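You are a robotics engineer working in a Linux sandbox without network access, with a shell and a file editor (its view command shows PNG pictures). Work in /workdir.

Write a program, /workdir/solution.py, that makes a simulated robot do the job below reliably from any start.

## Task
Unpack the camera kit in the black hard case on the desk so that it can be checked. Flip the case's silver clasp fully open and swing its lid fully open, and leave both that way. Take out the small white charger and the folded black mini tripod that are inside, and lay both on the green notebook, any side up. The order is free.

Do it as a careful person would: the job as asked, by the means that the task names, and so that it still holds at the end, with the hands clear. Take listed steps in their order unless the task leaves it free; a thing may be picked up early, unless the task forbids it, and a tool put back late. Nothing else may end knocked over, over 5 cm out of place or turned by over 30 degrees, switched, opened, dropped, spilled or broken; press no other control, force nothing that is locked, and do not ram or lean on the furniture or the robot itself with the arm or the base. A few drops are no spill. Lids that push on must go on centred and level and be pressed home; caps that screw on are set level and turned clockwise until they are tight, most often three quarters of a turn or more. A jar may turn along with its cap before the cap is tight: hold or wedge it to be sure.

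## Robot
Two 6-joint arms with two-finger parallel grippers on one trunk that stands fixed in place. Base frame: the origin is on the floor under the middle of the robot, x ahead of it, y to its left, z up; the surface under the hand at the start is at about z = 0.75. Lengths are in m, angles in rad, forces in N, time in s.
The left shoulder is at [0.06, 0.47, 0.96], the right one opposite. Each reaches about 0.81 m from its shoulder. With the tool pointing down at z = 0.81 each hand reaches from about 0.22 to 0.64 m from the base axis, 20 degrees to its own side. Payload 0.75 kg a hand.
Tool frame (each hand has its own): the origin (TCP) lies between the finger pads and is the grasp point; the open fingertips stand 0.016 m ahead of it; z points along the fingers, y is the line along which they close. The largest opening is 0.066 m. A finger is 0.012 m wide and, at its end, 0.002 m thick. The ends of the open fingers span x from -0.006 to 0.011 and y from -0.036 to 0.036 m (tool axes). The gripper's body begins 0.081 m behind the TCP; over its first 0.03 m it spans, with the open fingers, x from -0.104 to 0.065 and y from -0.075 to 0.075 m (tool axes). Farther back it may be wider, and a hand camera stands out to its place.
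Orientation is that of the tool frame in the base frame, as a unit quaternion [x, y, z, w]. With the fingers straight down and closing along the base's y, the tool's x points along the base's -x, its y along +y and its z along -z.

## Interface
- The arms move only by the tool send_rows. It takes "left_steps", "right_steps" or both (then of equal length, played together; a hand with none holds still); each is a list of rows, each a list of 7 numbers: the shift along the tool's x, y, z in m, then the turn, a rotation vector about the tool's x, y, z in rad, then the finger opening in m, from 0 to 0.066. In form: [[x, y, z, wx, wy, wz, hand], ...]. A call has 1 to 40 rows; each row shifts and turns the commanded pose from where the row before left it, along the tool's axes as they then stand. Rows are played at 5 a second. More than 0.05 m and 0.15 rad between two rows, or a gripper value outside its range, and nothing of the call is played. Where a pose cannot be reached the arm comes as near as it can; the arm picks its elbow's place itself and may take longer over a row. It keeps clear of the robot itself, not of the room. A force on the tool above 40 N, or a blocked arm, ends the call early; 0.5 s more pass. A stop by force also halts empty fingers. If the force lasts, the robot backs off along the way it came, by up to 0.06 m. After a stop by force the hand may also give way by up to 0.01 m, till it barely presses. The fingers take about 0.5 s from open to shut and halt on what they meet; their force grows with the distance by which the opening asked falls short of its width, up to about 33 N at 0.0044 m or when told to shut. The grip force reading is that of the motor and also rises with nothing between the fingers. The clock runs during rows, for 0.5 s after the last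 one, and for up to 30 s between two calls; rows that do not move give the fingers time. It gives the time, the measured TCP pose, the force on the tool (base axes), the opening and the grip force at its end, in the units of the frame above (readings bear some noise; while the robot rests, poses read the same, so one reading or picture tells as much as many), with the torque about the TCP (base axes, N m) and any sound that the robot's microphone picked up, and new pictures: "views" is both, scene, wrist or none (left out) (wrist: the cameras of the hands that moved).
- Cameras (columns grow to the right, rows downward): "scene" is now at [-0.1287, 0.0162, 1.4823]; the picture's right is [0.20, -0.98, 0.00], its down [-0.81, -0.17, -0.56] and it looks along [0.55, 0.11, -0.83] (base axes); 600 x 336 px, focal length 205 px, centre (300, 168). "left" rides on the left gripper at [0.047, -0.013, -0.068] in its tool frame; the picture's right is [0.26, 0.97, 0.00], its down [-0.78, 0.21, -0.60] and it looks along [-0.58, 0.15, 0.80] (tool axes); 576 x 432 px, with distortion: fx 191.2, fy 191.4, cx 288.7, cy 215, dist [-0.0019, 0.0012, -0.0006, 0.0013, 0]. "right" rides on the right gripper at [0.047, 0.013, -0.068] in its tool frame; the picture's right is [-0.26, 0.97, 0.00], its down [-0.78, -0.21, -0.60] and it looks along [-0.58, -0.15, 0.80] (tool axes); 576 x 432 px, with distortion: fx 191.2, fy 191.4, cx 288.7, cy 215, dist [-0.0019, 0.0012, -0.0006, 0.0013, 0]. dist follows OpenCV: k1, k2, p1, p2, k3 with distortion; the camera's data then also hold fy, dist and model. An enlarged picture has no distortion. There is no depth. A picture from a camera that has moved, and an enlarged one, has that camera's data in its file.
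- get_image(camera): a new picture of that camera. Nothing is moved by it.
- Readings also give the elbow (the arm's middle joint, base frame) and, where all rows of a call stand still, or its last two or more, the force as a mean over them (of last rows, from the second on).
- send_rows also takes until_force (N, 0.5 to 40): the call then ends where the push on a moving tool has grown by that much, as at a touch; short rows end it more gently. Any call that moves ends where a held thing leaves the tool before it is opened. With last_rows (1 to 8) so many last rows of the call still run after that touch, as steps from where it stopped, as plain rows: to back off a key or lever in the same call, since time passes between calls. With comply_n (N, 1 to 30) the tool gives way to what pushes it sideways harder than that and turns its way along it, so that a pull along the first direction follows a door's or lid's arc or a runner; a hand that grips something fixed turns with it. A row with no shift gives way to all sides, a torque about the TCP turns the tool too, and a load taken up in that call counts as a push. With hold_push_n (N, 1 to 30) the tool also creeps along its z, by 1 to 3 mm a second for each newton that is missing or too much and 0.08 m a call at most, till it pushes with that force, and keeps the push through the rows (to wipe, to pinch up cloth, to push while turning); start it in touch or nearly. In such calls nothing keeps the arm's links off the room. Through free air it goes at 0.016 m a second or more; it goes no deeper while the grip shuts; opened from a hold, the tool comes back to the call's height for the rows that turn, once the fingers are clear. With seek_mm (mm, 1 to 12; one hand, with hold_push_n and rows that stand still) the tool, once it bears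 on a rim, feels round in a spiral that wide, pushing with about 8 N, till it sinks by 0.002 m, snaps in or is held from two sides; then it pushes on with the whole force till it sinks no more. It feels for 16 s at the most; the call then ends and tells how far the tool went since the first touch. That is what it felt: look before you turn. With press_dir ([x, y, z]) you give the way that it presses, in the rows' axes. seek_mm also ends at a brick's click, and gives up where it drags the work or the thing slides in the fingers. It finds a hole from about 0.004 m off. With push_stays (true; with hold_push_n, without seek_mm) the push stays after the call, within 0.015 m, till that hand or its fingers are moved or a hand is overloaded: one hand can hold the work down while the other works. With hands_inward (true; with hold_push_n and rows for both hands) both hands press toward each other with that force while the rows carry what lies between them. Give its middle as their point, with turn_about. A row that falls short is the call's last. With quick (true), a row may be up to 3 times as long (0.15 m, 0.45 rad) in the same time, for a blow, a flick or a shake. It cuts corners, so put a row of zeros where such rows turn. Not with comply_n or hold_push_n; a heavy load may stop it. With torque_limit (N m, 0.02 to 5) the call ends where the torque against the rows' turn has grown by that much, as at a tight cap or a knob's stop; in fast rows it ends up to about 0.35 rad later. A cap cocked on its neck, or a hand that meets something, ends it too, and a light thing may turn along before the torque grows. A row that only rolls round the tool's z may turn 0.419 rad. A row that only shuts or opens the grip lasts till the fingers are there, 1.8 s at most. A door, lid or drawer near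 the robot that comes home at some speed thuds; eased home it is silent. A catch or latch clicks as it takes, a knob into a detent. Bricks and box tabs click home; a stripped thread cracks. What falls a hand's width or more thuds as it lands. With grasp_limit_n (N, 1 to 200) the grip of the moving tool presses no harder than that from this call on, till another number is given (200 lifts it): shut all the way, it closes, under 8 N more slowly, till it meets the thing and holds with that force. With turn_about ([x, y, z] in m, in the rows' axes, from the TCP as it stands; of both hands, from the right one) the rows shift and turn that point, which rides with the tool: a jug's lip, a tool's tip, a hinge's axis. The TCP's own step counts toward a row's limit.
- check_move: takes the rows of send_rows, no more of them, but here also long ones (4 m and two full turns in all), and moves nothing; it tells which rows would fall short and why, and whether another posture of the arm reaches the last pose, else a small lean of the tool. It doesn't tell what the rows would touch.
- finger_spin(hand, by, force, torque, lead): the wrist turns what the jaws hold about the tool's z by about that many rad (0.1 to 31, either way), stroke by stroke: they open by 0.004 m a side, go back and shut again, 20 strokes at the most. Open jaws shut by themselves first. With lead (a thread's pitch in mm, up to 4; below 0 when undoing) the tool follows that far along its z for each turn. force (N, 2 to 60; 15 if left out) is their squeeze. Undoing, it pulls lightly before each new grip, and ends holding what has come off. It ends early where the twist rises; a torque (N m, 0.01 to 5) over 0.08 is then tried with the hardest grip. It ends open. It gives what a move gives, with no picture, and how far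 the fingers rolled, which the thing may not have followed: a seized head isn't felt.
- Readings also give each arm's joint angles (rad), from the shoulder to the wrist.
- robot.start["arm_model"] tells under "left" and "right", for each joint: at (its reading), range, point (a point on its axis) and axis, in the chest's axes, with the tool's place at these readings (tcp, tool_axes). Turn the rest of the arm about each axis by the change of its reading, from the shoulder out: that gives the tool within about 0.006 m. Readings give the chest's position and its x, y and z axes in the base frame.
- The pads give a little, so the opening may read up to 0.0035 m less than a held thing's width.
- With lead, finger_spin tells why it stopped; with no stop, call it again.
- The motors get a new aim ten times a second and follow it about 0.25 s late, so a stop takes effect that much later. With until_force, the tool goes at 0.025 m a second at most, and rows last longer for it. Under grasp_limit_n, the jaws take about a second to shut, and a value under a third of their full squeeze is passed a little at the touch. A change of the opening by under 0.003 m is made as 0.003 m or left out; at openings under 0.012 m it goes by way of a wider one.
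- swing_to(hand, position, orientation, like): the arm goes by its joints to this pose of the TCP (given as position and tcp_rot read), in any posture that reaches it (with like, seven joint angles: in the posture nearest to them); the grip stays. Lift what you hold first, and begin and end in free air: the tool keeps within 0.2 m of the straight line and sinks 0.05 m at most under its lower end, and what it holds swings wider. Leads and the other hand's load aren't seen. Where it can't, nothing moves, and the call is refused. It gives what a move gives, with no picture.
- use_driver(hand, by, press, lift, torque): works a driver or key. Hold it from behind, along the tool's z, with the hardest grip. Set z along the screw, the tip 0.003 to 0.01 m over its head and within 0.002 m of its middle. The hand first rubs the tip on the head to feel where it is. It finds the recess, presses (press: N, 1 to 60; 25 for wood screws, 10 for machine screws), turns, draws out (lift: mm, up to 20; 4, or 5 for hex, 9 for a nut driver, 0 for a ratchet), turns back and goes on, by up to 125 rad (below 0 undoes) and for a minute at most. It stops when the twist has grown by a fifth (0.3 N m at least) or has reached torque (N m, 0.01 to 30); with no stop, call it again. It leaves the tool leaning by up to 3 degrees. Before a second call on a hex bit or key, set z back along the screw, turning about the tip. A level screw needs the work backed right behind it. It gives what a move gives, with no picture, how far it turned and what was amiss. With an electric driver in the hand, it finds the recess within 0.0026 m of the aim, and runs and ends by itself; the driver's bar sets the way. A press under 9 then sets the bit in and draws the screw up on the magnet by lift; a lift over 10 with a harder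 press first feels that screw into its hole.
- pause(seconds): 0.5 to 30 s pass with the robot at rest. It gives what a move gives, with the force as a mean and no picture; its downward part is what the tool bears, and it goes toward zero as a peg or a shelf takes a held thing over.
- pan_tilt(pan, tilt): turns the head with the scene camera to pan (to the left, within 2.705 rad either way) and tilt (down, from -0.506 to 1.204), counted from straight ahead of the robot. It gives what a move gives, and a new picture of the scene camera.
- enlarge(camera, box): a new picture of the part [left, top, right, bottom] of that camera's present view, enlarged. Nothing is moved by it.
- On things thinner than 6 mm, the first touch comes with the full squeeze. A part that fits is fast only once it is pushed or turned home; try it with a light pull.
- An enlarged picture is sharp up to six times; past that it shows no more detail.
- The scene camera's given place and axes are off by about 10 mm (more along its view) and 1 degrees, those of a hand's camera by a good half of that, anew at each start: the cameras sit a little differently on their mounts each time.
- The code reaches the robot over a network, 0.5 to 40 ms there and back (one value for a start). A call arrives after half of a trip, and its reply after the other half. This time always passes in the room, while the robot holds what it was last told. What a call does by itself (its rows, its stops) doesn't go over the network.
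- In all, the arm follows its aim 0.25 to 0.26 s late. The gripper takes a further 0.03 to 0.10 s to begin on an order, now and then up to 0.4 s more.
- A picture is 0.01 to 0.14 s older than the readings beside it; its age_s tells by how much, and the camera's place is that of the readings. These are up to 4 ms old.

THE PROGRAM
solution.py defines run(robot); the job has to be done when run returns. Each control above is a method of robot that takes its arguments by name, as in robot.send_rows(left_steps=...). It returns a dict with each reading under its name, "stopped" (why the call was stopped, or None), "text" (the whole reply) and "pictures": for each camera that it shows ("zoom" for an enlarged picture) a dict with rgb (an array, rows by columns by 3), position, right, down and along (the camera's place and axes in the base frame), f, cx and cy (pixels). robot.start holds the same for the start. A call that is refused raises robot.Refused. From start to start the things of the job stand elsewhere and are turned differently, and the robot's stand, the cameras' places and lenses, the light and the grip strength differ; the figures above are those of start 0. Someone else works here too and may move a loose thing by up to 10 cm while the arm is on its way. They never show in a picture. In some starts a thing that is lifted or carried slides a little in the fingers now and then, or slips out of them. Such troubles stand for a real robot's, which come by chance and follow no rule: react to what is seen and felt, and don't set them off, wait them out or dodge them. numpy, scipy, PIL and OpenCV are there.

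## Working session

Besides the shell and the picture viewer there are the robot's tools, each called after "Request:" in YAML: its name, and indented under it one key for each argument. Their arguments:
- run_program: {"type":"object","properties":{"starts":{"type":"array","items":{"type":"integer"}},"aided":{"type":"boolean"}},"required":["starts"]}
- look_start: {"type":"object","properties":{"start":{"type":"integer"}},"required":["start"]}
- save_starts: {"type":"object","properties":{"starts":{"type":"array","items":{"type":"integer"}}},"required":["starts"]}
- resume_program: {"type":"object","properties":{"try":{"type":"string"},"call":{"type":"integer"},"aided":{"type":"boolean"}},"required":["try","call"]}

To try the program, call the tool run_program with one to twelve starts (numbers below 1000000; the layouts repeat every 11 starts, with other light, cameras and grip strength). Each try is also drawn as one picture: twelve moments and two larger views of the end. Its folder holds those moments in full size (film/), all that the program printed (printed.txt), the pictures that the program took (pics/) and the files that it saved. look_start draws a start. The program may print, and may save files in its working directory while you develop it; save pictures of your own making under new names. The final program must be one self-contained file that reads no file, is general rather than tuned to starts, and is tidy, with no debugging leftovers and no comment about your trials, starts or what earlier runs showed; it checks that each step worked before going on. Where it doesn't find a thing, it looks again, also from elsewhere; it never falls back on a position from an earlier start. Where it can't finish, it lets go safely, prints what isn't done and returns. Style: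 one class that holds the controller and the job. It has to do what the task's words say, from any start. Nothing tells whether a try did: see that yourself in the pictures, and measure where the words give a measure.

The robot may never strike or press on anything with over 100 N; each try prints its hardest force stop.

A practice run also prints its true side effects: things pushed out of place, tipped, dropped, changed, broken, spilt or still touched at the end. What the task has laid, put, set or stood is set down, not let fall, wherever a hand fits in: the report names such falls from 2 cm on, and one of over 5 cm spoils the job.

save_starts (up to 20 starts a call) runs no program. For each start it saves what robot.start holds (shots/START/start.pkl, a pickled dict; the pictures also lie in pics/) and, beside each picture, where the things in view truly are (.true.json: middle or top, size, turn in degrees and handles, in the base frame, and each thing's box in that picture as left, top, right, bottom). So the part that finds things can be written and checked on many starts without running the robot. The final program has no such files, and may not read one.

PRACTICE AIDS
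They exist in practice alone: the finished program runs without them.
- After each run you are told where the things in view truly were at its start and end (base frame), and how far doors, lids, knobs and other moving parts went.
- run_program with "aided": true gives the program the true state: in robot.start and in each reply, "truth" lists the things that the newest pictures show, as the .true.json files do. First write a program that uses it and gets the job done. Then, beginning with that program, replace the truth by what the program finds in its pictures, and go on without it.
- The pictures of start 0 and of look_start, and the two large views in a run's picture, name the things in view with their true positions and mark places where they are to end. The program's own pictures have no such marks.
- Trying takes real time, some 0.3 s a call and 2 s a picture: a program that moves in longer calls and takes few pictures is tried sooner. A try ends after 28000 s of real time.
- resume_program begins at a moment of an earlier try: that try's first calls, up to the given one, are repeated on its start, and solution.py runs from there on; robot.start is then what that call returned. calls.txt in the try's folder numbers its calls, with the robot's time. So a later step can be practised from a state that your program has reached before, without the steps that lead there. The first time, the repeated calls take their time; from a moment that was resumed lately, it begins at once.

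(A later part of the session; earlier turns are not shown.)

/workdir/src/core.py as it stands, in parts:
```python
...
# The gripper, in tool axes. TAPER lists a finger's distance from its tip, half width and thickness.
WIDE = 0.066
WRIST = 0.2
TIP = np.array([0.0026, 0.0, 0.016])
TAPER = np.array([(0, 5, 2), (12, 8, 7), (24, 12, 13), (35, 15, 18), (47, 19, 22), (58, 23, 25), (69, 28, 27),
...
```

```bash
cd /workdir && sed -n 420,830p src/core.py
```

```text
        if name == "notebook":
            return 0.7 * np.clip((red - green) / (light + 10), -0.15, 0.1)
        if name == "charger":
            white = np.minimum(green, blue) / level
            return 0.3 * (0.7 * cv2.GaussianBlur(white, (0, 0), 4) - white)
        if name == "tripod":
            return 0.3 * np.log(light + 0.1 * level)
        return np.log(12 + rgb.max(2) + np.abs(red - green)) / 3

    def free_pixels(self, picture, blockers):
        """Mask of the picture without its border and without what the given convex things cover."""
        free = np.zeros(picture["rgb"].shape[:2], np.uint8)
        free[1:-1, 1:-1] = 1
        for points in blockers:
            cv2.fillConvexPoly(free, cv2.convexHull(self.project(picture, points).astype(np.int32)), 0)
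        return cv2.erode(free, np.ones((9, 9), np.uint8))

    def hand_view(self, hand):
        """A new picture of a hand's camera, placed by the corrected pose of the hand."""
        picture = dict(self.robot.get_image(camera=hand)["pictures"][hand])
        place, axes = self.pose(hand)
        picture.update({key: axes @ vector for key, vector in self.mount[hand].items()})
        picture["position"] = picture["position"] + place
        blockers = self.fingers(self.state[hand + "_opening"], 0.06)
        if self.held:
            blockers.append(self.load())
        picture["free"] = self.free_pixels(picture, [part @ axes.T + place for part in blockers])
        return picture

    def head_view(self, point, span):
        """An enlarged picture of the head camera, span metres high around a point."""
        height, width = self.scene["rgb"].shape[:2]
        half = np.array([width / height, 1]) * self.scene["f"] * span / 2
        half /= np.linalg.norm(point - self.scene["position"])
        middle = np.clip(self.project(self.scene, point), half, [width, height] - half)
        reply = self.robot.enlarge(camera="scene", box=np.r_[middle - half, middle + half].tolist())
        picture = dict(reply["pictures"]["zoom"])
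        picture["position"] = picture["position"] + self.head_shift
        picture["free"] = self.free_pixels(picture, [part for hand in HANDS for part in self.gripper(hand)])
        return picture

    def top_view(self, picture, image, xs, ys, z):
        """An image of this picture laid onto a level plane: rows run along xs, columns along ys."""
        grid = np.stack(np.broadcast_arrays(xs[:, None], ys[None], z), -1)
        pixels = self.project(picture, grid).astype(np.float32)
        return cv2.remap(image.astype(np.float32), pixels[..., 0], pixels[..., 1], cv2.INTER_LINEAR)

    def outline(self, picture, parts, only=None):
        """Points on the joint outline of convex parts, with the outward direction in the picture."""
        flat = [self.project(picture, part[:, :3]).astype(np.float32) for part in parts]
        hulls = [cv2.convexHull(pixels, returnPoints=False)[:, 0] for pixels in flat]
        points, normals = [], []
        for index in range(len(parts)) if only is None else only:
            ring = np.append(hulls[index], hulls[index][0])
            sides = np.diff(flat[index][ring], axis=0).astype(float)
            run = np.append(0, np.cumsum(np.linalg.norm(sides, axis=1)))
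            at = np.linspace(0, run[-1], int(min(run[-1] / 3, 400)), endpoint=False)
            side = np.searchsorted(run, at, side="right") - 1
            share = ((at - run[side]) / np.diff(run)[side])[:, None]
            point = parts[index][ring[side]] * (1 - share) + parts[index][ring[side + 1]] * share
            normal = sides[side][:, ::-1] * [1, -1] / np.diff(run)[side, None]
            beyond = self.project(picture, point[:, :3]) + 2 * normal
            keep = self.sample(picture["free"], beyond) > 0
            for other in set(range(len(parts))) - {index}:
                hull = flat[other][hulls[other]]
                keep &= np.array([cv2.pointPolygonTest(hull, pixel, False) < 0 for pixel in beyond.tolist()], bool)
            points.append(point[keep])
            normals.append(normal[keep])
        return np.vstack(points), np.vstack(normals)

    def edges(self, image, pixels, normals, reach):
        """Distance to, and height of, the steepest rise along each normal."""
        steps = np.arange(-reach - 1, reach + 1.1, 0.5)
        profile = self.sample(image, pixels[:, None] + steps[:, None] * normals[:, None])
        rise, steps = profile[:, 4:] - profile[:, :-4], steps[2:-2]
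        peak = np.clip(np.argmax(rise * (1 - 0.4 * (steps / reach) ** 2), axis=1), 1, len(steps) - 2)
        before, top, after = (rise[np.arange(len(peak)), peak + k] for k in (-1, 0, 1))
        return steps[peak] + 0.25 * np.clip((before - after) / np.minimum(before - 2 * top + after, -1e-6), -2, 2), top

    def fit(self, picture, name, shape, doubt):
        """Fit the outline of the named thing to a picture.

        shape(x) gives its convex parts for the unknowns x, whose covariance is doubt.
        Returns x, its new covariance and the share of the outline that the picture confirms.
        """
        image, root, size = self.evidence(picture, name), np.linalg.cholesky(doubt), len(doubt)

        def linearise(z):
            shapes = [shape(root @ (z + 0.01 * unit)) for unit in np.eye(size + 1, size, -1)]
            parts = [np.hstack(part) for part in zip(*shapes)]
            points, normals = self.outline(picture, parts, (0, 1) if name in ("case", "fingers") else None)
            pixels = self.project(picture, points.reshape(len(points), size + 1, 3))
            return pixels[:, 0], normals, 100 * (pixels[:, 1:] - pixels[:, :1])

        best = -np.inf, np.zeros(size), doubt, 0.0
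        pixels, normals, slopes = linearise(np.zeros(size))
        if len(pixels) < 20:
            return best[1:]
        few = slice(None, None, len(pixels) // 80 + 1)
        draws = 1.2 * np.random.default_rng(0).normal(size=(5000, size))
        tried = pixels[few] + np.einsum("pji,tj->tpi", slopes[few], draws)
        smooth = cv2.GaussianBlur(image, (0, 0), 2.0)
        rise = self.sample(smooth, tried + 3 * normals[few]) - self.sample(smooth, tried - 3 * normals[few])
        for z in draws[np.argsort(-np.clip(rise, -0.05, 0.2).mean(1))[:4]]:
            for reach in (8, 6, 4, 3, 2):
                pixels, normals, slopes = linearise(z)
                if len(pixels) < 20:
                    break
                distance, height = self.edges(image, pixels, normals, reach)
                across, trust = np.einsum("pi,pji->pj", normals, slopes), np.clip(height / 0.1, 0, 1)
                step = np.zeros(size)
                for _ in range(5):
                    weight = 0.25 * trust / (1 + ((distance - across @ step) / (0.3 * reach)) ** 2) ** 2
                    sureness = across.T @ (across * weight[:, None]) + np.eye(size)
                    step = np.linalg.solve(sureness, across.T @ (weight * distance) - z)
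                z = z + step
            else:
                share = np.mean(trust * (np.abs(distance - across @ step) < 1.3))
                if share - 0.003 * z @ z > best[0]:
                    best = share - 0.003 * z @ z, root @ z, root @ np.linalg.inv(sureness) @ root.T, share
        return best[1:]

    def fit_camera(self, picture, name, parts, pivot, doubt):
        """Fit the camera's shift, and its turn about a pivot, to known parts; returns its new placing and the fit."""
        x, doubt, share = self.fit(picture, name, lambda x: [(part - pivot - x[:3]) @ turn(x[3:]) + pivot
                                                             for part in parts], doubt)
        placing = {key: turn(x[3:]) @ picture[key] for key in ("right", "down", "along")}
        placing["position"] = pivot + x[:3] + turn(x[3:]) @ (picture["position"] - pivot)
        return placing, x, doubt, share

    def match(self, picture, name, size, xs, ys, yaws, level):
        """How much of a loose thing's outline shows as edges, for each yaw and each point of a level grid."""
        above = {"position": 2 * Z, "right": X, "down": Y, "along": -Z, "f": 4000, "cx": 400, "cy": 400,
                 "free": np.ones((800, 800))}
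        points, normals = self.outline(above, self.thing_parts(name, size))
        cell = CELL[name]
        pad = int(np.linalg.norm(points[:, :2], axis=1).max() / cell) + 2
        wide = [line[0] + cell * np.arange(-pad, len(line) + pad) for line in (xs, ys)]
        image, seen = (self.top_view(picture, layer, *wide, DESK + level + 0.55 * size[2])
                       for layer in (self.evidence(picture, name), picture["free"]))

        def votes(layer, marks):
            slope = np.dstack(np.gradient(cv2.GaussianBlur(layer, (0, 0), 0.5)))
            slope *= ((seen >= 1) / np.maximum(np.linalg.norm(slope, axis=2), 0.04))[..., None]
            patterns = np.zeros((len(yaws), 2 * pad + 1, 2 * pad + 1, 2), np.float32)
            for pattern, yaw in zip(patterns, yaws):
                places, directions = marks @ turn(Z * yaw)[:2, :2].T
                np.add.at(pattern, tuple(np.rint(places.T / cell).astype(int) + pad), directions)
            return np.array([cv2.matchTemplate(slope, pattern, cv2.TM_CCORR) for pattern in patterns])

        border = np.stack([points[:, :2], normals])
        if name != "tripod":
            return votes(image, border) / len(points)
        # The tripod's shiny faces can be as light as the ground, so it is also tried filled with the dark of its edges.
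        filled = cv2.morphologyEx(image, cv2.MORPH_OPEN, cv2.getStructuringElement(cv2.MORPH_ELLIPSE, (13, 13)))
        ring = [[(RING + 0.0018 * side, y), (-side, 0)] for side in (-1, 1) for y in np.linspace(-0.008, 0.008, 27)]
        scores = np.maximum(votes(image, border), votes(filled, border)) + votes(image, np.swapaxes(ring, 0, 1))
        return scores / (len(points) + len(ring))

    # ---------------------------------------------------------------- finding

    def calibrate(self, hand):
        """Find how the camera sits on its hand from where it sees the open fingertips; returns how well they fit."""
        picture = dict(self.robot.get_image(camera=hand)["pictures"][hand])
        place, axes = self.reading(hand)
        picture.update({key: axes.T @ picture[key] for key in ("right", "down", "along")},
                       position=axes.T @ (picture["position"] - place), free=self.free_pixels(picture, []))
        tips, whole = (self.fingers(self.state[hand + "_opening"], length) for length in (0.026, 0.05))
        parts = tips + [np.vstack([tip[4:], finger[4:]]) for tip, finger in zip(tips, whole)]
        for _ in range(2):
            self.mount[hand], _, _, share = self.fit_camera(picture, "fingers", parts, picture["position"],
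                                                            np.diag([0.006] * 3 + [0.015] * 3) ** 2)
            picture.update(self.mount[hand])
        return share

    def aim_head(self, pan):
        self.state = self.robot.pan_tilt(pan=pan, tilt=0.95)
        self.scene = self.state["pictures"]["scene"]

    def search_case(self):
        """The spot where a colourless dark patch of the case's size has most coloured desk around it."""
        xs, ys = np.arange(0.08, 0.8, 0.005), np.arange(-0.5, 0.7, 0.005)
        rgb = self.top_view(self.scene, self.scene["rgb"], xs, ys, DESK + TOP / 2)
        light = rgb.mean(2)
        plain = (np.abs(rgb[..., 0] - rgb[..., 1]) < 0.25 * light + 3) & (light > 0) & (light < 2 * np.median(light))
        inner, ring, outer = (n * n * cv2.blur(plain.astype(np.float32), (n, n)) for n in (31, 41, 49))
        score = inner / 31 ** 2 - (outer - ring) / (49 ** 2 - 41 ** 2)
        row, column = np.unravel_index(score.argmax(), score.shape)
        return np.array([xs[row], ys[column], 0, 0])

    def track_case(self, case, lid, slid, swing):
        """Fit the case's spot, its lid's angle and the head camera's distance near a guess; returns whether it fits."""
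        before = self.case, self.lid, self.head_shift
        self.case, self.lid = case, lid
        for span, least, doubt in ((0.45, 0.52, [slid, slid, 12 * slid, 0.004 + slid, swing]),
                                   (0.3, 0.42, [0.003, 0.003, 0.03, 0.01, swing / 4])):
            middle, foot = put([[0, 0.03 * (lid > 60), 0.06 + 0.06 * (lid > 15)], [0, 0, 0]], self.case)
            picture = self.head_view(middle, span + 0.1 * (lid > 15))
            ray = (middle - picture["position"]) / np.linalg.norm(middle - picture["position"])

            def shape(x):
                return [(part - foot) @ turn(Z * x[2]).T + foot + x[3] * ray + [*x[:2], 0]
                        for part in self.case_parts(self.lid + x[4])]

            x, _, share = self.fit(picture, "case", shape, np.diag(doubt) ** 2)
            if share < least:
                self.case, self.lid, self.head_shift = before
                return False
            self.case, self.lid = self.case + [*x[:3], 0], self.lid + x[4]
            self.head_shift = self.head_shift - x[3] * ray
        return True

    def find_case(self):
        """Find the case and its lid's angle near where it was, else anywhere, turning the head if need be."""
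        lids = [(0, 0.1), (LID_OPEN, 8)][::1 if self.lid < 60 else -1] + [(85, 10), (50, 12), (15, 8)]
        if self.case is not None and any(self.track_case(self.case, lid, 0.008, swing) for lid, swing in lids[:2]):
            return
        for pan in (0.0, 0.35, -0.35):
            self.aim_head(pan)
            guess = self.search_case()
            for (lid, swing), back in product(lids, (0, 0.04, 0.08)):
                if self.track_case(guess - [0, back * (lid > 60), 0, 0], lid, 0.02, swing):
                    return
        raise RuntimeError("the case is not to be seen")

    def register(self, hand, slid=0.001, name="case"):
        """Correct the hand's pose by its camera's view of the case or the notebook, which may have slid so far.

        Returns the picture and whether the thing fitted.
        """
        picture, parts = self.hand_view(hand), self.case_parts(self.lid)
        if name != "case":
            picture["free"] = picture["free"] * self.free_pixels(picture, parts)
            parts = [put(part, self.spot[name]) for part in self.thing_parts(name, BOOK)]
        place, axes = self.pose(hand)
        before, before_axes = self.sighted[hand]
        change = np.linalg.norm(rotvec(axes @ before_axes.T)) + np.linalg.norm(place - before)
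        drift = min(change, 0.7) * np.array([0.009] * 3 + [0.06] * 3) + [slid, slid, 0.001, 0.005, 0.005, 5 * slid]
        placing, x, doubt, share = self.fit_camera(picture, name, parts, place, self.doubt[hand] + np.diag(drift ** 2))
        if share < 0.5:
            return picture, False
        self.shift[hand], self.twist[hand] = self.shift[hand] + x[:3], turn(x[3:]) @ self.twist[hand]
        self.doubt[hand], self.sighted[hand] = doubt, self.pose(hand)
        return {**picture, **placing}, True

    def sight(self, hand, tips, axes):
        """Register a hand from viewpoints by the case; returns whether the case fitted from any of them."""
        slid = 0.008
        for tip in tips:
            self.move(hand, [self.at_case(tip, axes)])
            if self.register(hand, slid)[1]:
                slid = 0.001
        return slid < 0.008

    def measure_clasp(self):
        """Read the clasp's angle off the slope of its plate's edges in an enlarged head picture."""
        picture = self.head_view(put(PIVOT, self.case), 0.24)
        image = self.evidence(picture, "clasp")
        edges = np.array([[(side * width, -0.003, z) for side in (-1, 1) for z in np.linspace(0.006, 0.022, 17)]
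                          for width in (0.0118, 0.0142)])
        slips = np.array([[(x, y, 0)] for x in np.linspace(-0.004, 0.004, 17) for y in (-0.003, 0, 0.003)])
        angles, scores = np.arange(0, 111, 2), []
        for angle in angles:
            points = put(edges[:, None] @ spin(X, angle).T + PIVOT + slips, self.case)
            inner, outer = self.sample(image, self.project(picture, points))
            scores.append(np.sqrt(np.maximum(outer - inner, 0)).mean(1).max())
        self.clasp = angles[np.argmax(scores)]

    def peaks(self, picture, name, size, around, reach):
        """The spots, best first and with their scores, where the outline of a loose thing of this size shows."""
        inside = around is None
        xs, ys = (middle + np.arange(-reach, reach, CELL[name]) for middle in (self.case if inside else around)[:2])
        yaws = np.radians(np.arange(0, 360 if name == "tripod" else 180, 3))
        scores = self.match(picture, name, size, xs, ys, yaws, FLOOR if inside else around[3])
        if name in self.spot:
            # Where a part of the outline fits in several ways, the one nearest to the last sight counts.
            x, y, yaw, _ = self.spot[name]
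            turned, shifted = np.abs(np.sin(yaws - yaw))[:, None, None], np.hypot(xs[:, None] - x, ys - y)
            scores += 0.1 * (turned < 0.15) * (shifted < 0.006) - 0.04 * turned - 0.2 * shifted
        spots = np.stack(np.broadcast_arrays(xs[:, None], ys[None], yaws[scores.argmax(0)], 0), -1)
        scores = scores.max(0)
        if inside:
            scores[outside(local(self.footprint(size, spots), self.case), HALF).max(-1) > 0.002] = 0
        scores[xs < self.front] = 0
        while scores.max() > 0.3:
            spot = spots.reshape(-1, 4)[scores.argmax()]
            spot[3] = self.level_at(spot) if name in ITEMS else 0
            yield spot, scores.max()
            scores[np.linalg.norm(spots[..., :2] - spot[:2], axis=-1) < size[0]] = 0

    def refine(self, picture, name, size, spot):
        """Fit a loose thing near a spot, leaving its apparent size free; returns the spot and the confirmed share."""
        parts, ray = self.thing_parts(name, size), put([0, 0, 0], spot) - picture["position"]
        x, _, share = self.fit(picture, name, lambda x: [put(part, spot + [*x[:3], 0]) + x[3] * ray for part in parts],
                               np.diag([0.006, 0.006, 0.004 / size[0], 0.02]) ** 2)
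        return spot + [*x[:3], 0], share

    def whiteness(self, picture, size, spot):
        """From 0 where a box at this spot is coloured in the picture to 1 where it has no colour."""
        points = put(np.array(list(product((-0.6, 0, 0.6), (-0.6, 0, 0.6), (0.5, 1)))) * size, spot)
        pixels = self.project(picture, points)
        rgb = np.array([self.sample(layer, pixels) for layer in np.moveaxis(picture["rgb"], 2, 0)])
        return np.clip((np.median(rgb.min(0) / (rgb.max(0) + 1.0)) - 0.6) / 0.13, 0, 1)

    def candidates(self, picture, name, around, reach):
        """Merit, spot and size of what may be the named thing in a picture."""
        for size in SIZES[name]:
            for spot, score in islice(self.peaks(picture, name, size, around, reach), 4):
                if name == "tripod":
                    yield score, spot, size
                    continue
                for yaw in (0, 90, 45, -45) if name == "charger" else (0,):
                    refined, share = self.refine(picture, name, size, spot + [0, 0, np.radians(yaw), 0])
                    colour = self.whiteness(picture, size, refined) if name == "charger" else 1
                    yield share * min(1, score / 0.6) * colour, refined, size
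                    if not 0.3 < share < 0.7:
                        break

    def notice(self, picture, name, around, reach=0.14):
        """Look for a loose thing within reach of a spot, or in the case if that is None; notes it if it is there."""
        if around is None:
            free = 1 - self.free_pixels(picture, [put(self.slab(HALF, CORNER, [(RIM, 0.009)]), self.case)])
            reach = 0.09
        else:
            free = self.free_pixels(picture, self.case_parts(self.lid))
        best = LEAST[name]
        for merit, spot, size in self.candidates({**picture, "free": picture["free"] * free}, name, around, reach):
            if merit > best:
                best, found = merit, (spot, size)
            if merit > 0.92:
                break
        if best > LEAST[name]:
            self.spot[name], self.size[name] = found
        return best > LEAST[name]

    def spy(self, name, around, reach=0.14):
        """Look for a loose thing around a spot with the head camera; returns whether it is there."""
        return self.notice(self.head_view(put([0, 0, 0], around), 2 * reach + self.size[name][0]), name, around, reach)

    def find_notebook(self):
        """Find the notebook near where it was, else anywhere in reach, turning the head if need be."""
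        if "notebook" in self.spot and self.spy("notebook", self.spot["notebook"]):
            return
        for pan in (0.0, -0.35, 0.35):
            self.aim_head(pan)
            if any(self.spy("notebook", np.array([0.38, y, 0, 0]), 0.2) for y in (-0.22, 0.1, -0.5, 0.4)):
                return
        raise RuntimeError("the notebook is not to be seen")

    def map_desk(self):
        """Note the desk's front edge; returns a function that tells how far points are from all but bare desk top."""
        picture = self.head_view(np.array([0.35, 0, DESK]), 0.5)
        xs, ys = np.arange(0.1, 0.6, 0.004), np.arange(-0.4, 0.4, 0.004)
        red, green, _ = np.moveaxis(self.top_view(picture, picture["rgb"], xs, ys, DESK), 2, 0)
        wood = red > 1.12 * green + 3
        bare = cv2.medianBlur((wood & (red > 0.62 * np.median(red[wood]))).astype(np.uint8), 3)
        self.front = xs[np.argmax(bare.mean(1) > 0.4)]
        room = distance_transform_edt(np.pad(bare[1:-1, 1:-1], 1)) * 0.004
        return lambda points: self.sample(room, (points[..., 1::-1] - [ys[0], xs[0]]) / 0.004)

    def hunt(self, name):
        """Look for an item with a hand's camera: in the case, around where it was last, then around the case."""
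        last = self.spot.get(name, self.spot["notebook"])
        for around in (self.case, last, *(self.case + [x, y, 0, 0] for x, y in ((0.1, -0.04), (-0.1, 0), (0, -0.2)))):
            hand = self.nearer(around)
            self.park(OTHER[hand])
            above = put([0, 0, 0.2], around)
            above[:2] += (PARK[hand] - above)[:2] * max(0.06 - self.spare(hand, above), 0) / 0.35
            for yaw, ahead in ((0, 0.01), (55, -0.02), (-55, -0.02)):
                pose = above + spin(Z, yaw) @ X * ahead, spin(Z, yaw) @ DOWN
                if not self.reaches(hand, [pose]):
                    continue
                self.move(hand, [pose])
                self.set_grip(hand, WIDE)
                picture, fitted = self.register(hand, slid=0.008)
                if fitted and self.notice(picture, name, None) or self.notice(picture, name, around, 0.16):
                    return
        raise RuntimeError(f"the {name} is not to be seen")

    # ---------------------------------------------------------- clasp and lid

    def clasp_attitude(self):
        """The steepest attitude in which the right hand reaches the clasp."""
        for tilt in (30, 40, 50):
            axes = spin(X, tilt) @ DOWN
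            if self.reaches("right", [self.at_case(PIVOT + offset, axes) for offset in ([0.02, -0.02, 0.1], 0.02 * Y)]):
                return axes
        raise RuntimeError("the clasp is out of reach")

    def sight_clasp(self, axes):
        """Register the right hand over the clasp and shut its fingers."""
        self.set_grip("right", WIDE)
        fitted = self.sight("right", PIVOT + [[-0.01, -0.04, 0.1], [0.015, -0.035, 0.075]], axes)
        self.set_grip("right", 0)
        return fitted

    def press_clasp(self, axes):
        """Go in behind the freed clasp's hook and press the clasp down on its stop."""
        self.move("right", [self.at_case(PIVOT + [0, -0.007, 0.04], axes)])
        path = PIVOT + [[0, -0.008, 0.02], [0, -0.013, 0.01], [0, -0.018, 0], [0, -0.019, -0.013]]
        self.stroke("right", [self.at_case(tip, axes) for tip in path], step=0.004)

    def leave_clasp(self, axes):
        self.stroke("right", [self.at_case(PIVOT + tip, axes) for tip in ([0, -0.018, 0.025], [0, -0.04, 0.06])])

    def open_clasp(self, attempt):
        """Press on the clasp's top, draw it outward until it snaps free, then fold it down."""
        axes = self.clasp_attitude()
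        if self.clasp < 30:
            if not self.sight_clasp(axes):
                raise RuntimeError("the right hand does not see the case")
```

```bash
cd /workdir && sed -n 830,1232p src/core.py
```

```text
                raise RuntimeError("the right hand does not see the case")
            top = PIVOT + [0, -0.0065, 0.028]
            self.move("right", [self.at_case(top + 0.012 * Z, axes)])
            path = top - min(0.009 + 0.002 * attempt, 0.015) * Z + [[0, 0, 0], [0, -0.008, -0.004], [0, -0.018, -0.008]]
            self.stroke("right", [self.at_case(tip, axes) for tip in path], step=0.003)
            self.stroke("right", [self.at_case(top + [0, -0.02, 0.02], axes)])
            self.clasp = CLASP_OPEN / 2
        if not self.sight_clasp(axes):
            raise RuntimeError("the right hand does not see the case")
        self.press_clasp(axes)
        self.leave_clasp(axes)
        self.clasp = CLASP_OPEN

    def lift_lid(self, angle, push):
        """Put the right hand's lower finger under the lid's lip and raise it along its arc."""
        axes = spin(X, 60) @ DOWN
        under = np.array([0, -HALF[1], RIM - 0.005])
        middle = axes @ Y * WIDE / 2
        if not self.sight("right", under + middle + [[0.01, -0.04, 0.04], [0, -0.035, 0.004]], axes):
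            raise RuntimeError("the right hand does not see the case")
        self.move("right", [self.at_case(under + middle + [0, -0.016, 0.001], axes)])
        arc = [self.at_case(HINGE + middle + spin(X, -a) @ (under - HINGE + push * Y), axes)
               for a in np.linspace(0, angle, 12)]
        self.stroke("right", arc[:1], step=0.004)
        self.stroke("right", arc[1:])

    def fork(self, angle, back=0.0):
        """The left hand's pose with the lid's near side between its open fingers, or drawn back from it."""
        lid = spin(X, -angle)
        along = lid @ spin(Z, np.interp(angle, [45, 110], [25, 70])) @ X
        tip = HINGE + lid @ [0.028 - HALF[0], -0.135, (TOP - RIM) / 2]
        return self.at_case(tip - back * along, frame(along, lid @ Z))

    def sweep(self, start, end):
        return [self.fork(angle) for angle in np.linspace(start, end, int((end - start) / 5) + 2)]

    def take_lid(self):
        """Bring the left hand's fork over the side of the raised lid."""
        place, axes = self.fork(self.lid, back=0.085)
        self.move("left", [(place + [0, 0.06, 0.13], axes), (place, axes)])
        self.stroke("left", [self.fork(self.lid)], step=0.012)

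    def open_lid(self, attempt):
        """The right hand lifts the lid; the left one takes it and swings it open while the right holds the case."""
        if not self.sight("left", [[0, 0, 0.2], [-0.03, 0, 0.16]] if self.lid < 15 else [[-0.1, -0.05, 0.3]], DOWN):
            raise RuntimeError("the left hand does not see the case")
        self.park("left")
        if self.lid < 15:
            self.lift_lid(33, push=0.001 + 0.002 * attempt)
            if not self.track_case(self.case, 28, 0.008, 8) or self.lid < 20:
                raise RuntimeError("the lid did not come up")
            self.take_lid()
            self.stroke("left", self.sweep(self.lid, 52), step=0.01)
            self.lid = 52
            place, axes = self.pose("right")
            self.stroke("right", [(place - 0.08 * turn(Z * self.case[2]) @ Y, axes)], step=0.035)
        else:
            self.take_lid()
        start = max(self.lid, 72)
        self.stroke("left", self.sweep(self.lid, start), step=0.01)
        self.lid = max(self.lid, 66)
        axes = self.clasp_attitude()
        self.sight_clasp(axes)
        self.press_clasp(axes)
        self.stroke("left", self.sweep(start, min(119 + 3 * attempt, 125)))
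        self.lid = LID_OPEN
        self.stroke("left", [self.fork(LID_OPEN), self.fork(LID_OPEN, back=0.1)], step=0.012)
        self.leave_clasp(axes)

    # ------------------------------------------------------------------ items

    def grasp_pose(self, name, spot, grasp, lean=0.0, back=0.0):
        """The tool pose for a grasp of an item at a spot, leaning along the jaws' travel and drawn back from it."""
        axes = turn(Z * (spot[2] + grasp["quarter"] * np.pi / 2)) @ DOWN @ spin(X, lean) @ spin(Y, grasp["pitch"])
        middle = put([grasp["slide"], 0, self.size[name][2] / 2], spot)
        return middle + axes @ ((grasp["bite"] - back) * Z - TIP), axes

    def grasps(self, hand, name):
        """All grasps of an item, each with its merit: deep, upright, central and near the present attitude is best."""
        length, width, height = self.size[name]
        for quarter in range(4) if width > 0.015 else (0, 2):
            attitude = turn(Z * (self.spot[name][2] + quarter * np.pi / 2)) @ DOWN
            swing = np.linalg.norm(rotvec(attitude @ self.pose(hand)[1].T))
            half = length if quarter % 2 else width
            leans = (0,) if quarter % 2 else (0, -6, 6, -12, 12, -18, 18, -21, 21, -24, 24)
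            slides = (0,) if quarter % 2 else (0, 0.012, -0.024, 0.03) if name == "tripod" else (0, -0.01, 0.01)
            gaps = np.minimum([0.004, 0.007, 0.011, 0.015], WIDE / 2 - half)
            # On the charger's ends one finger stands between the pins, where it cannot go as deep.
            deepest = 0.002 if quarter % 2 else 0.01
            for lean, pitch, slide, gap in product(leans, (0, -8, 8, -16, 16, -30, 30, -44, 44), slides, gaps):
                bite = min(height / 2 - 0.004 - (half + gap) * abs(np.sin(np.radians(lean))), deepest)
                yield (0.4 * bite - 1e-4 * (abs(lean) + abs(pitch)) - 0.1 * abs(slide) - 0.002 * swing,
                       dict(quarter=quarter, lean=lean, pitch=pitch, slide=slide, bite=bite, gap=gap,
                            opening=min(2 * (half + gap), WIDE)))

    def plan_grasp(self, hand, name):
        """The grasp in reach that joins merit with most room for the fingers."""
        def worth(room):
            return min(room, 0.0045 + 0.25 * room)

        spot, best, chosen = self.spot[name], -np.inf, None
        for merit, grasp in sorted(self.grasps(hand, name), key=lambda option: -option[0]):
            if merit + worth(grasp["gap"]) <= best:
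                continue
            place, axes = self.grasp_pose(name, spot, grasp, grasp["lean"])
            skin = self.skin(grasp["opening"], grasp["gap"])
            room = min(self.clearance(skin @ axes.T + place, name, self.in_case(spot)), grasp["gap"],
                       (skin[skin[:, 2] < -0.07] @ axes[2]).min() + place[2] - DESK - BOOK[2])
            merit += worth(room)
            poses = [(place - back * axes[:, 2], axes) for back in (0.12, -0.01)]
            if room > -0.007 and merit > best and self.allows(hand, poses):
                best, chosen = merit, grasp
        if chosen is None:
            raise RuntimeError(f"the {hand} hand cannot get at the {name}")
        return chosen

    def plan_nudge(self):
        """A spot near the held item, to drag it to, where it leaves the fingers more room."""
        hand, name, grasp = self.held
        spot, steps = self.spot[name], np.arange(-0.06, 0.061, 0.003)
        inside = self.in_case(spot)
        upright = {**grasp, "pitch": 0, "slide": 0}
        options = []
        for yaw in np.radians(np.arange(-45, 46, 15)):
            shifts = np.array(list(product(steps, steps, [0.0])))
            place, axes = self.grasp_pose(name, spot + [0, 0, yaw, 0], upright)
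            feet = self.footprint(self.size[name], spot + [0, 0, yaw, 0]) + shifts[:, None]
            rooms = [self.clearance(self.skin(grasp["opening"]) @ axes.T + place + shifts[:, None], name, inside),
                     self.headroom(feet, name, inside), feet[..., 0].min(1) - self.front,
                     self.spare(hand, place + shifts) + 0.02]
            if spot[3] == 0:
                rooms.append(outside(local(feet, self.spot["notebook"]), BOOK).min(1) + 0.008)
            merit = np.minimum(np.min(rooms, axis=0), 0.015) - 0.04 * np.linalg.norm(shifts, axis=1) - 0.005 * abs(yaw)
            options.append((merit.max(), spot + [*shifts[merit.argmax(), :2], yaw, 0]))
        spot = max(options, key=lambda option: option[0])[1]
        return np.r_[spot[:3], self.level_at(spot)]

    def beneath(self):
        """The spot on the desk under the held item."""
        hand, _, grasp = self.held
        place, axes = self.pose(hand)
        return np.r_[place[:2], np.arctan2(-axes[0, 1], axes[1, 1]) - grasp["quarter"] * np.pi / 2, 0]

    def plan_rest(self, desk):
        """The best spot in reach for the held item: on the notebook, or on bare desk in the other hand's reach."""
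        hand, name, grasp = self.held
        book, now = self.spot["notebook"], self.beneath()
        spots = np.array(list(product(np.arange(0.2, 0.56, 0.01), np.arange(-0.6, 0.6, 0.01),
                                      np.radians(np.arange(0, 360, 15)), [0.0])))
        wrist = self.grasp_pose(name, np.zeros(4), grasp, back=WRIST)[0]
        spare = self.spare(hand, spread([wrist], spots)[:, 0])
        spots, spare = spots[spare > -0.02], spare[spare > -0.02]
        feet = self.footprint(self.size[name], spots)
        beside = outside(local(feet, book), BOOK)
        on_book = beside.max(-1) < 0
        spots[on_book, 3] = BOOK[2]
        support = np.where(on_book, -beside.max(-1), np.minimum(desk(feet).min(-1), beside.min(-1)))
        rooms = [support, spare + 0.02, self.headroom(feet, name, False) - 0.004]
        cost = 0.02 * (1 - np.cos(spots[:, 2] - now[2])) + 0.1 * np.linalg.norm(spots[:, :2] - now[:2], axis=1)
        cost += 12 * np.maximum(0.033 - spare, 0)
        other_spare = self.spare(OTHER[hand], spots)
        if hand != self.nearer(book):
            stays = on_book & bool(self.laid)
            rooms.append(np.where(stays, 1, other_spare + 0.03))
            # What is to be lifted again is safest far from the desk's edge; the tripod rolls unless it points at it.
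            rolling = 0.3 + 0.7 * np.abs(np.sin(spots[:, 2])) if name == "tripod" else 1
            cost += ~stays * (0.25 + 1.2 * np.exp((self.front - spots[:, 0]) / rolling / 0.05))
        else:
            cost[~on_book] = np.inf
            if not self.laid:
                seat = np.abs(local(feet.mean(1), book)[:, :2])
                cost += 8 * np.maximum(SEAT - seat, 0).sum(1) + 3 * np.maximum(other_spare + 0.08, 0)
        cost += np.exp(-np.maximum(rooms, 0) / 0.012).sum(0)
        cost[np.min(rooms, axis=0) < 0.005] = np.inf
        for index in np.argsort(cost)[:min(np.isfinite(cost).sum(), 2000)]:
            place, axes = self.grasp_pose(name, spots[index], grasp)
            if (self.clearance(self.skin(0.05) @ axes.T + place, name, False) > 0.006
                    and self.allows(hand, [(place + CARRY * Z, axes), (place - 0.01 * Z, axes)])):
                return spots[index]
        raise RuntimeError(f"there is no room for the {name}")

    def holds(self, hand):
        return self.grip[hand] == 0 and self.state[hand + "_opening"] > 0.001

    def look_at(self, hand, name, slid):
        """Register the hand and look for the item with its camera; returns whether the item's spot can be trusted."""
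        picture, fitted = self.register(hand, slid)
        if not self.in_case(self.spot[name]):
            return self.notice(picture, name, self.spot[name])
        for item in set(ITEMS) - self.in_sight if fitted else ():
            self.notice(picture, item, None)
        return fitted

    def glance(self, hand, name):
        """Whether the hand's camera shows the item too far from its spot for the grasp; None if it does not show it."""
        spot, size = self.spot[name], self.size[name]
        seen = self.notice(self.hand_view(hand), name, None if self.in_case(spot) else spot, 0.11)
        change = local(put([0, 0, 0], self.spot[name]), spot)[:2] / np.maximum(0.7 * size[:2], 0.02)
        self.spot[name], self.size[name] = spot, size
        return np.linalg.norm(change) > 1 if seen else None

    def pick(self, hand, name):
        """Keep looking at an item on the way down to it, and shut the fingers on it."""
        grasp, trusted = self.plan_grasp(hand, name), False
        for back, slid in ((0.17, 0.008), (0.11, 0.001)):
            pose = self.grasp_pose(name, self.spot[name], grasp, grasp["lean"], back)
            if back > 0.13 and not self.reaches(hand, [pose]):
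                continue
            self.move(hand, [pose])
            self.set_grip(hand, WIDE)
            trusted |= self.look_at(hand, name, slid)
            grasp = self.plan_grasp(hand, name)
        if not trusted:
            raise RuntimeError(f"the {hand} hand does not see the {name}")
        self.set_grip(hand, grasp["opening"])
        poses = [self.grasp_pose(name, self.spot[name], grasp, grasp["lean"], back)
                 for back in (0.1, self.size[name][2] + 0.002, 0)]
        self.move(hand, poses[:2], step=0.012)
        if self.glance(hand, name):
            raise RuntimeError(f"the {name} has moved")
        self.stroke(hand, poses[2:], step=0.005)
        moved, short = self.glance(hand, name), (poses[2][0] - self.pose(hand)[0]) @ poses[2][1][:, 2]
        if moved or (moved is None and short > 0.009):
            raise RuntimeError(f"the {name} is not between the fingers")
        self.laid.discard(name)
        self.set_grip(hand, 0)
        if not self.holds(hand):
            self.set_grip(hand, grasp["opening"])
            raise RuntimeError(f"the fingers missed the {name}")
        self.held = hand, name, grasp

    def firm(self):
        """Whether the held item is gripped well enough to be carried, and free to be lifted."""
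        hand, name, grasp = self.held
        spot, width = self.spot[name], grasp["opening"] - 2 * grasp["gap"]
        return (abs(grasp["lean"]) <= 6 and abs(grasp["pitch"]) < 20 and abs(grasp["slide"]) < 0.02
                and abs(self.state[hand + "_opening"] - width) < 0.008
                and self.headroom(self.footprint(self.size[name], spot), name, self.in_case(spot)) > 0.002)

    def carry(self, spot):
        """Bring the held item over a spot, no higher than it must be to clear the case and the other item."""
        hand, name, grasp = self.held
        (start, start_axes), (end, axes) = self.pose(hand), self.grasp_pose(name, np.r_[spot[:3], 0], grasp)
        start[2], swing = end[2], rotvec(axes @ start_axes.T)
        swept = np.vstack([self.load() @ (turn(part * swing) @ start_axes).T + start + part * (end - start)
                           for part in np.linspace(0, 1, 25)])
        height = next((low for low in (0.05, 0.08) if self.clearance(swept + low * Z, name, False) > 0.015), CARRY)
        self.move(hand, [(start + height * Z, start_axes)], step=0.02)
        self.move(hand, [(end + height * Z, axes)], step=0.02)
        if not self.holds(hand):
            raise RuntimeError(f"the {name} slipped out")

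    def set_down(self, spot, hover=0.02):
        """Bring the held item over a spot, lower it until it presses lightly, ease off, open the fingers and rise."""
        hand, name, grasp = self.held
        place, axes = self.grasp_pose(name, spot, grasp)
        self.move(hand, [(place + hover * Z, axes)], step=0.004 + 0.4 * hover)
        for height in np.arange(hover - 0.005, -0.3 * hover, -0.005):
            if self.state[hand + "_force"][2] < BEARING:
                self.stroke(hand, [(place + height * Z, axes)], step=0.004)
        if not self.holds(hand):
            raise RuntimeError(f"the {name} slipped out")
        self.stroke(hand, [(place + max(self.pose(hand)[0][2] - place[2], 0) * Z, axes)])
        self.set_grip(hand, min(self.state[hand + "_opening"] + 0.014, WIDE))
        self.held, self.spot[name] = None, spot
        self.stroke(hand, [self.grasp_pose(name, spot, grasp, back=0.03), (place + 0.1 * Z, axes)], step=0.012)

    def notebook_moved(self):
        """Look again at the notebook and at what is on it; returns whether any of them is somewhere else."""
        before = dict(self.spot)
        for name in ("notebook", *self.laid):
            self.spy(name, self.spot[name])
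        changes = {name: self.spot[name] - spot for name, spot in before.items()}
        return any(np.hypot(x, y) > 0.008 or abs(np.sin(yaw)) * self.size[name][0] > 0.012
                   for name, (x, y, yaw, _) in changes.items())

    def choose_hand(self, name, failures):
        """The hand by the notebook, unless it is stretched at the item; after some failures, the other one."""
        hand = self.nearer(self.spot["notebook"])
        spare = {each: self.spare(each, self.spot[name]) for each in HANDS}
        if spare[hand] < min(0.02, spare[OTHER[hand]] - 0.05):
            hand = OTHER[hand]
        return OTHER[hand] if failures % 4 == 3 and spare[OTHER[hand]] > 0 else hand

    def unpack(self, name, failures):
        """Take an item from where it is to the notebook, or to where the other hand can take it on."""
        desk = self.map_desk()
        if name not in self.in_sight:
            self.hunt(name)
        hand = self.choose_hand(name, failures)
        self.park(OTHER[hand])
        self.pick(hand, name)
        for _ in range(2):
            if not self.firm():
                self.set_down(self.plan_nudge(), hover=0.004)
                self.pick(hand, name)
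        grasp = self.held[2]
        self.stroke(hand, [self.grasp_pose(name, self.spot[name], grasp, grasp["lean"], back=0.03)], step=0.006)
        for _ in range(3):
            rest = self.plan_rest(desk)
            self.carry(rest)
            if not self.notebook_moved():
                break
        if rest[3] > 0:
            self.register(hand, 0.012, "notebook")
        self.set_down(rest)
        if rest[3] > 0 and (self.laid or hand == self.nearer(self.spot["notebook"])):
            self.laid.add(name)

    # -------------------------------------------------------------------- job

    def attempt(self, action, *arguments):
        """Carry out an action; returns whether it went through, and prints why if not."""
        try:
            action(*arguments)
        except (RuntimeError, ValueError, self.robot.Refused) as trouble:
            print(f"{action.__name__}: {trouble}")
            return False
        return True

    def put_back(self, home):
        """Set the held item down where it came from, or else under the hand; if it has slipped out, note where."""
        hand, name, _ = self.held
        under = self.beneath()
        if not self.holds(hand):
            self.held, self.spot[name] = None, under
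            return
        spot = self.spot[name] if home else np.r_[under[:3], self.level_at(under)]
        if np.linalg.norm((spot - under)[:2]) > 0.04:
            self.carry(spot)
        self.set_down(spot)

    def draw_back(self, hand):
        place, axes = self.pose(hand)
        poses = [[(place - back * axes[:, 2], axes)] for back in (0.09, 0.06, 0.03)]
        if place[2] < 1.03:
            self.stroke(hand, next((pose for pose in poses if self.reaches(hand, pose)), []), step=0.015)

    def let_go(self):
        """After a trouble: put back what is held, draw both hands clear and drop the correction of their poses."""
        for home in (True, True, True, False, False):
            if self.held:
                self.attempt(self.put_back, home)
        self.held = None
        for hand in HANDS:
            if hand not in self.parked:
                self.attempt(self.draw_back, hand)
                self.forget(hand)

    def prepare(self, hand):
        """Park a hand and calibrate its camera, against another background if need be."""
        self.park(hand)
        for yaw, least in ((0, 0.85), (40, 0.8), (-40, 0.6)):
            if yaw:
                self.move(hand, [(PARK[hand], spin(Z, yaw) @ DOWN)])
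            if self.calibrate(hand) > least:
                return
        raise RuntimeError(f"the {hand} camera does not see its fingers")

    def inspect(self):
        """With both hands clear, look at everything and note what is left to do."""
        for hand in HANDS:
            self.park(hand)
        self.find_case()
        self.measure_clasp()
        self.find_notebook()
        self.in_sight = {name for name in ITEMS if name in self.spot and self.spot[name][3] != FLOOR
                         and self.spy(name, self.spot[name])}
        self.laid -= {name for name in self.in_sight if self.room_on_notebook(name, self.spot[name]) < 0}
        done = {"clasp": self.clasp >= CLASP_OPEN - 12, "lid": self.lid >= LID_OPEN - 7,
                **{name: name in self.laid & self.in_sight for name in ITEMS}}
        self.undone = [step for step in done if not done[step]]

    def work(self):
        """Do the steps that are undone and ready, putting off one that keeps failing, until they run out of tries."""
        for hand in HANDS:
            self.prepare(hand)
        tries, failures = dict.fromkeys(TRIES, 0), dict.fromkeys(TRIES, 0)
        while True:
            self.inspect()
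            ready = {"clasp": True, "lid": self.clasp > 60, **dict.fromkeys(ITEMS, self.lid > 100)}
            steps = [step for step in self.undone if ready[step] and tries[step] < TRIES[step]]
            if not steps:
                return
            step = min(steps, key=lambda step: failures[step] // 3)
            if step in ITEMS:
                worked = self.attempt(self.unpack, step, failures[step])
            else:
                worked = self.attempt(self.open_clasp if step == "clasp" else self.open_lid, tries[step])
            tries[step], failures[step] = tries[step] + 1, 0 if worked else failures[step] + 1
            if not worked:
                self.let_go()

    def run(self):
        for _ in range(3):
            if self.attempt(self.work):
                break
            self.let_go()
        print("not done: " + ", ".join(self.undone) if self.undone else "done")


def run(robot):
    Unpacker(robot).run()
```

```bash
cd /workdir && python - <<'E'
p='src/core.py'
s=open(p).read()
s=s.replace("WIDE = 0.066\nWRIST = 0.2\n","WIDE = 0.066\nWRIST = 0.2  # How far the wrist lies behind the fingertips.\n")
open(p,'w').write(s)
E
cp src/core.py tools/core10.py && cp src/core.py solution.py && python -c "import ast;ast.parse(open('solution.py').read())" && awk 'length>120' solution.py | wc -l && grep -nE "open\(|truth|pickle|start[0-9]|TODO|debug" solution.py; python -m pyflakes solution.py 2>&1 | head
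```

```text
0
python3.13: No module named pyflakes
```

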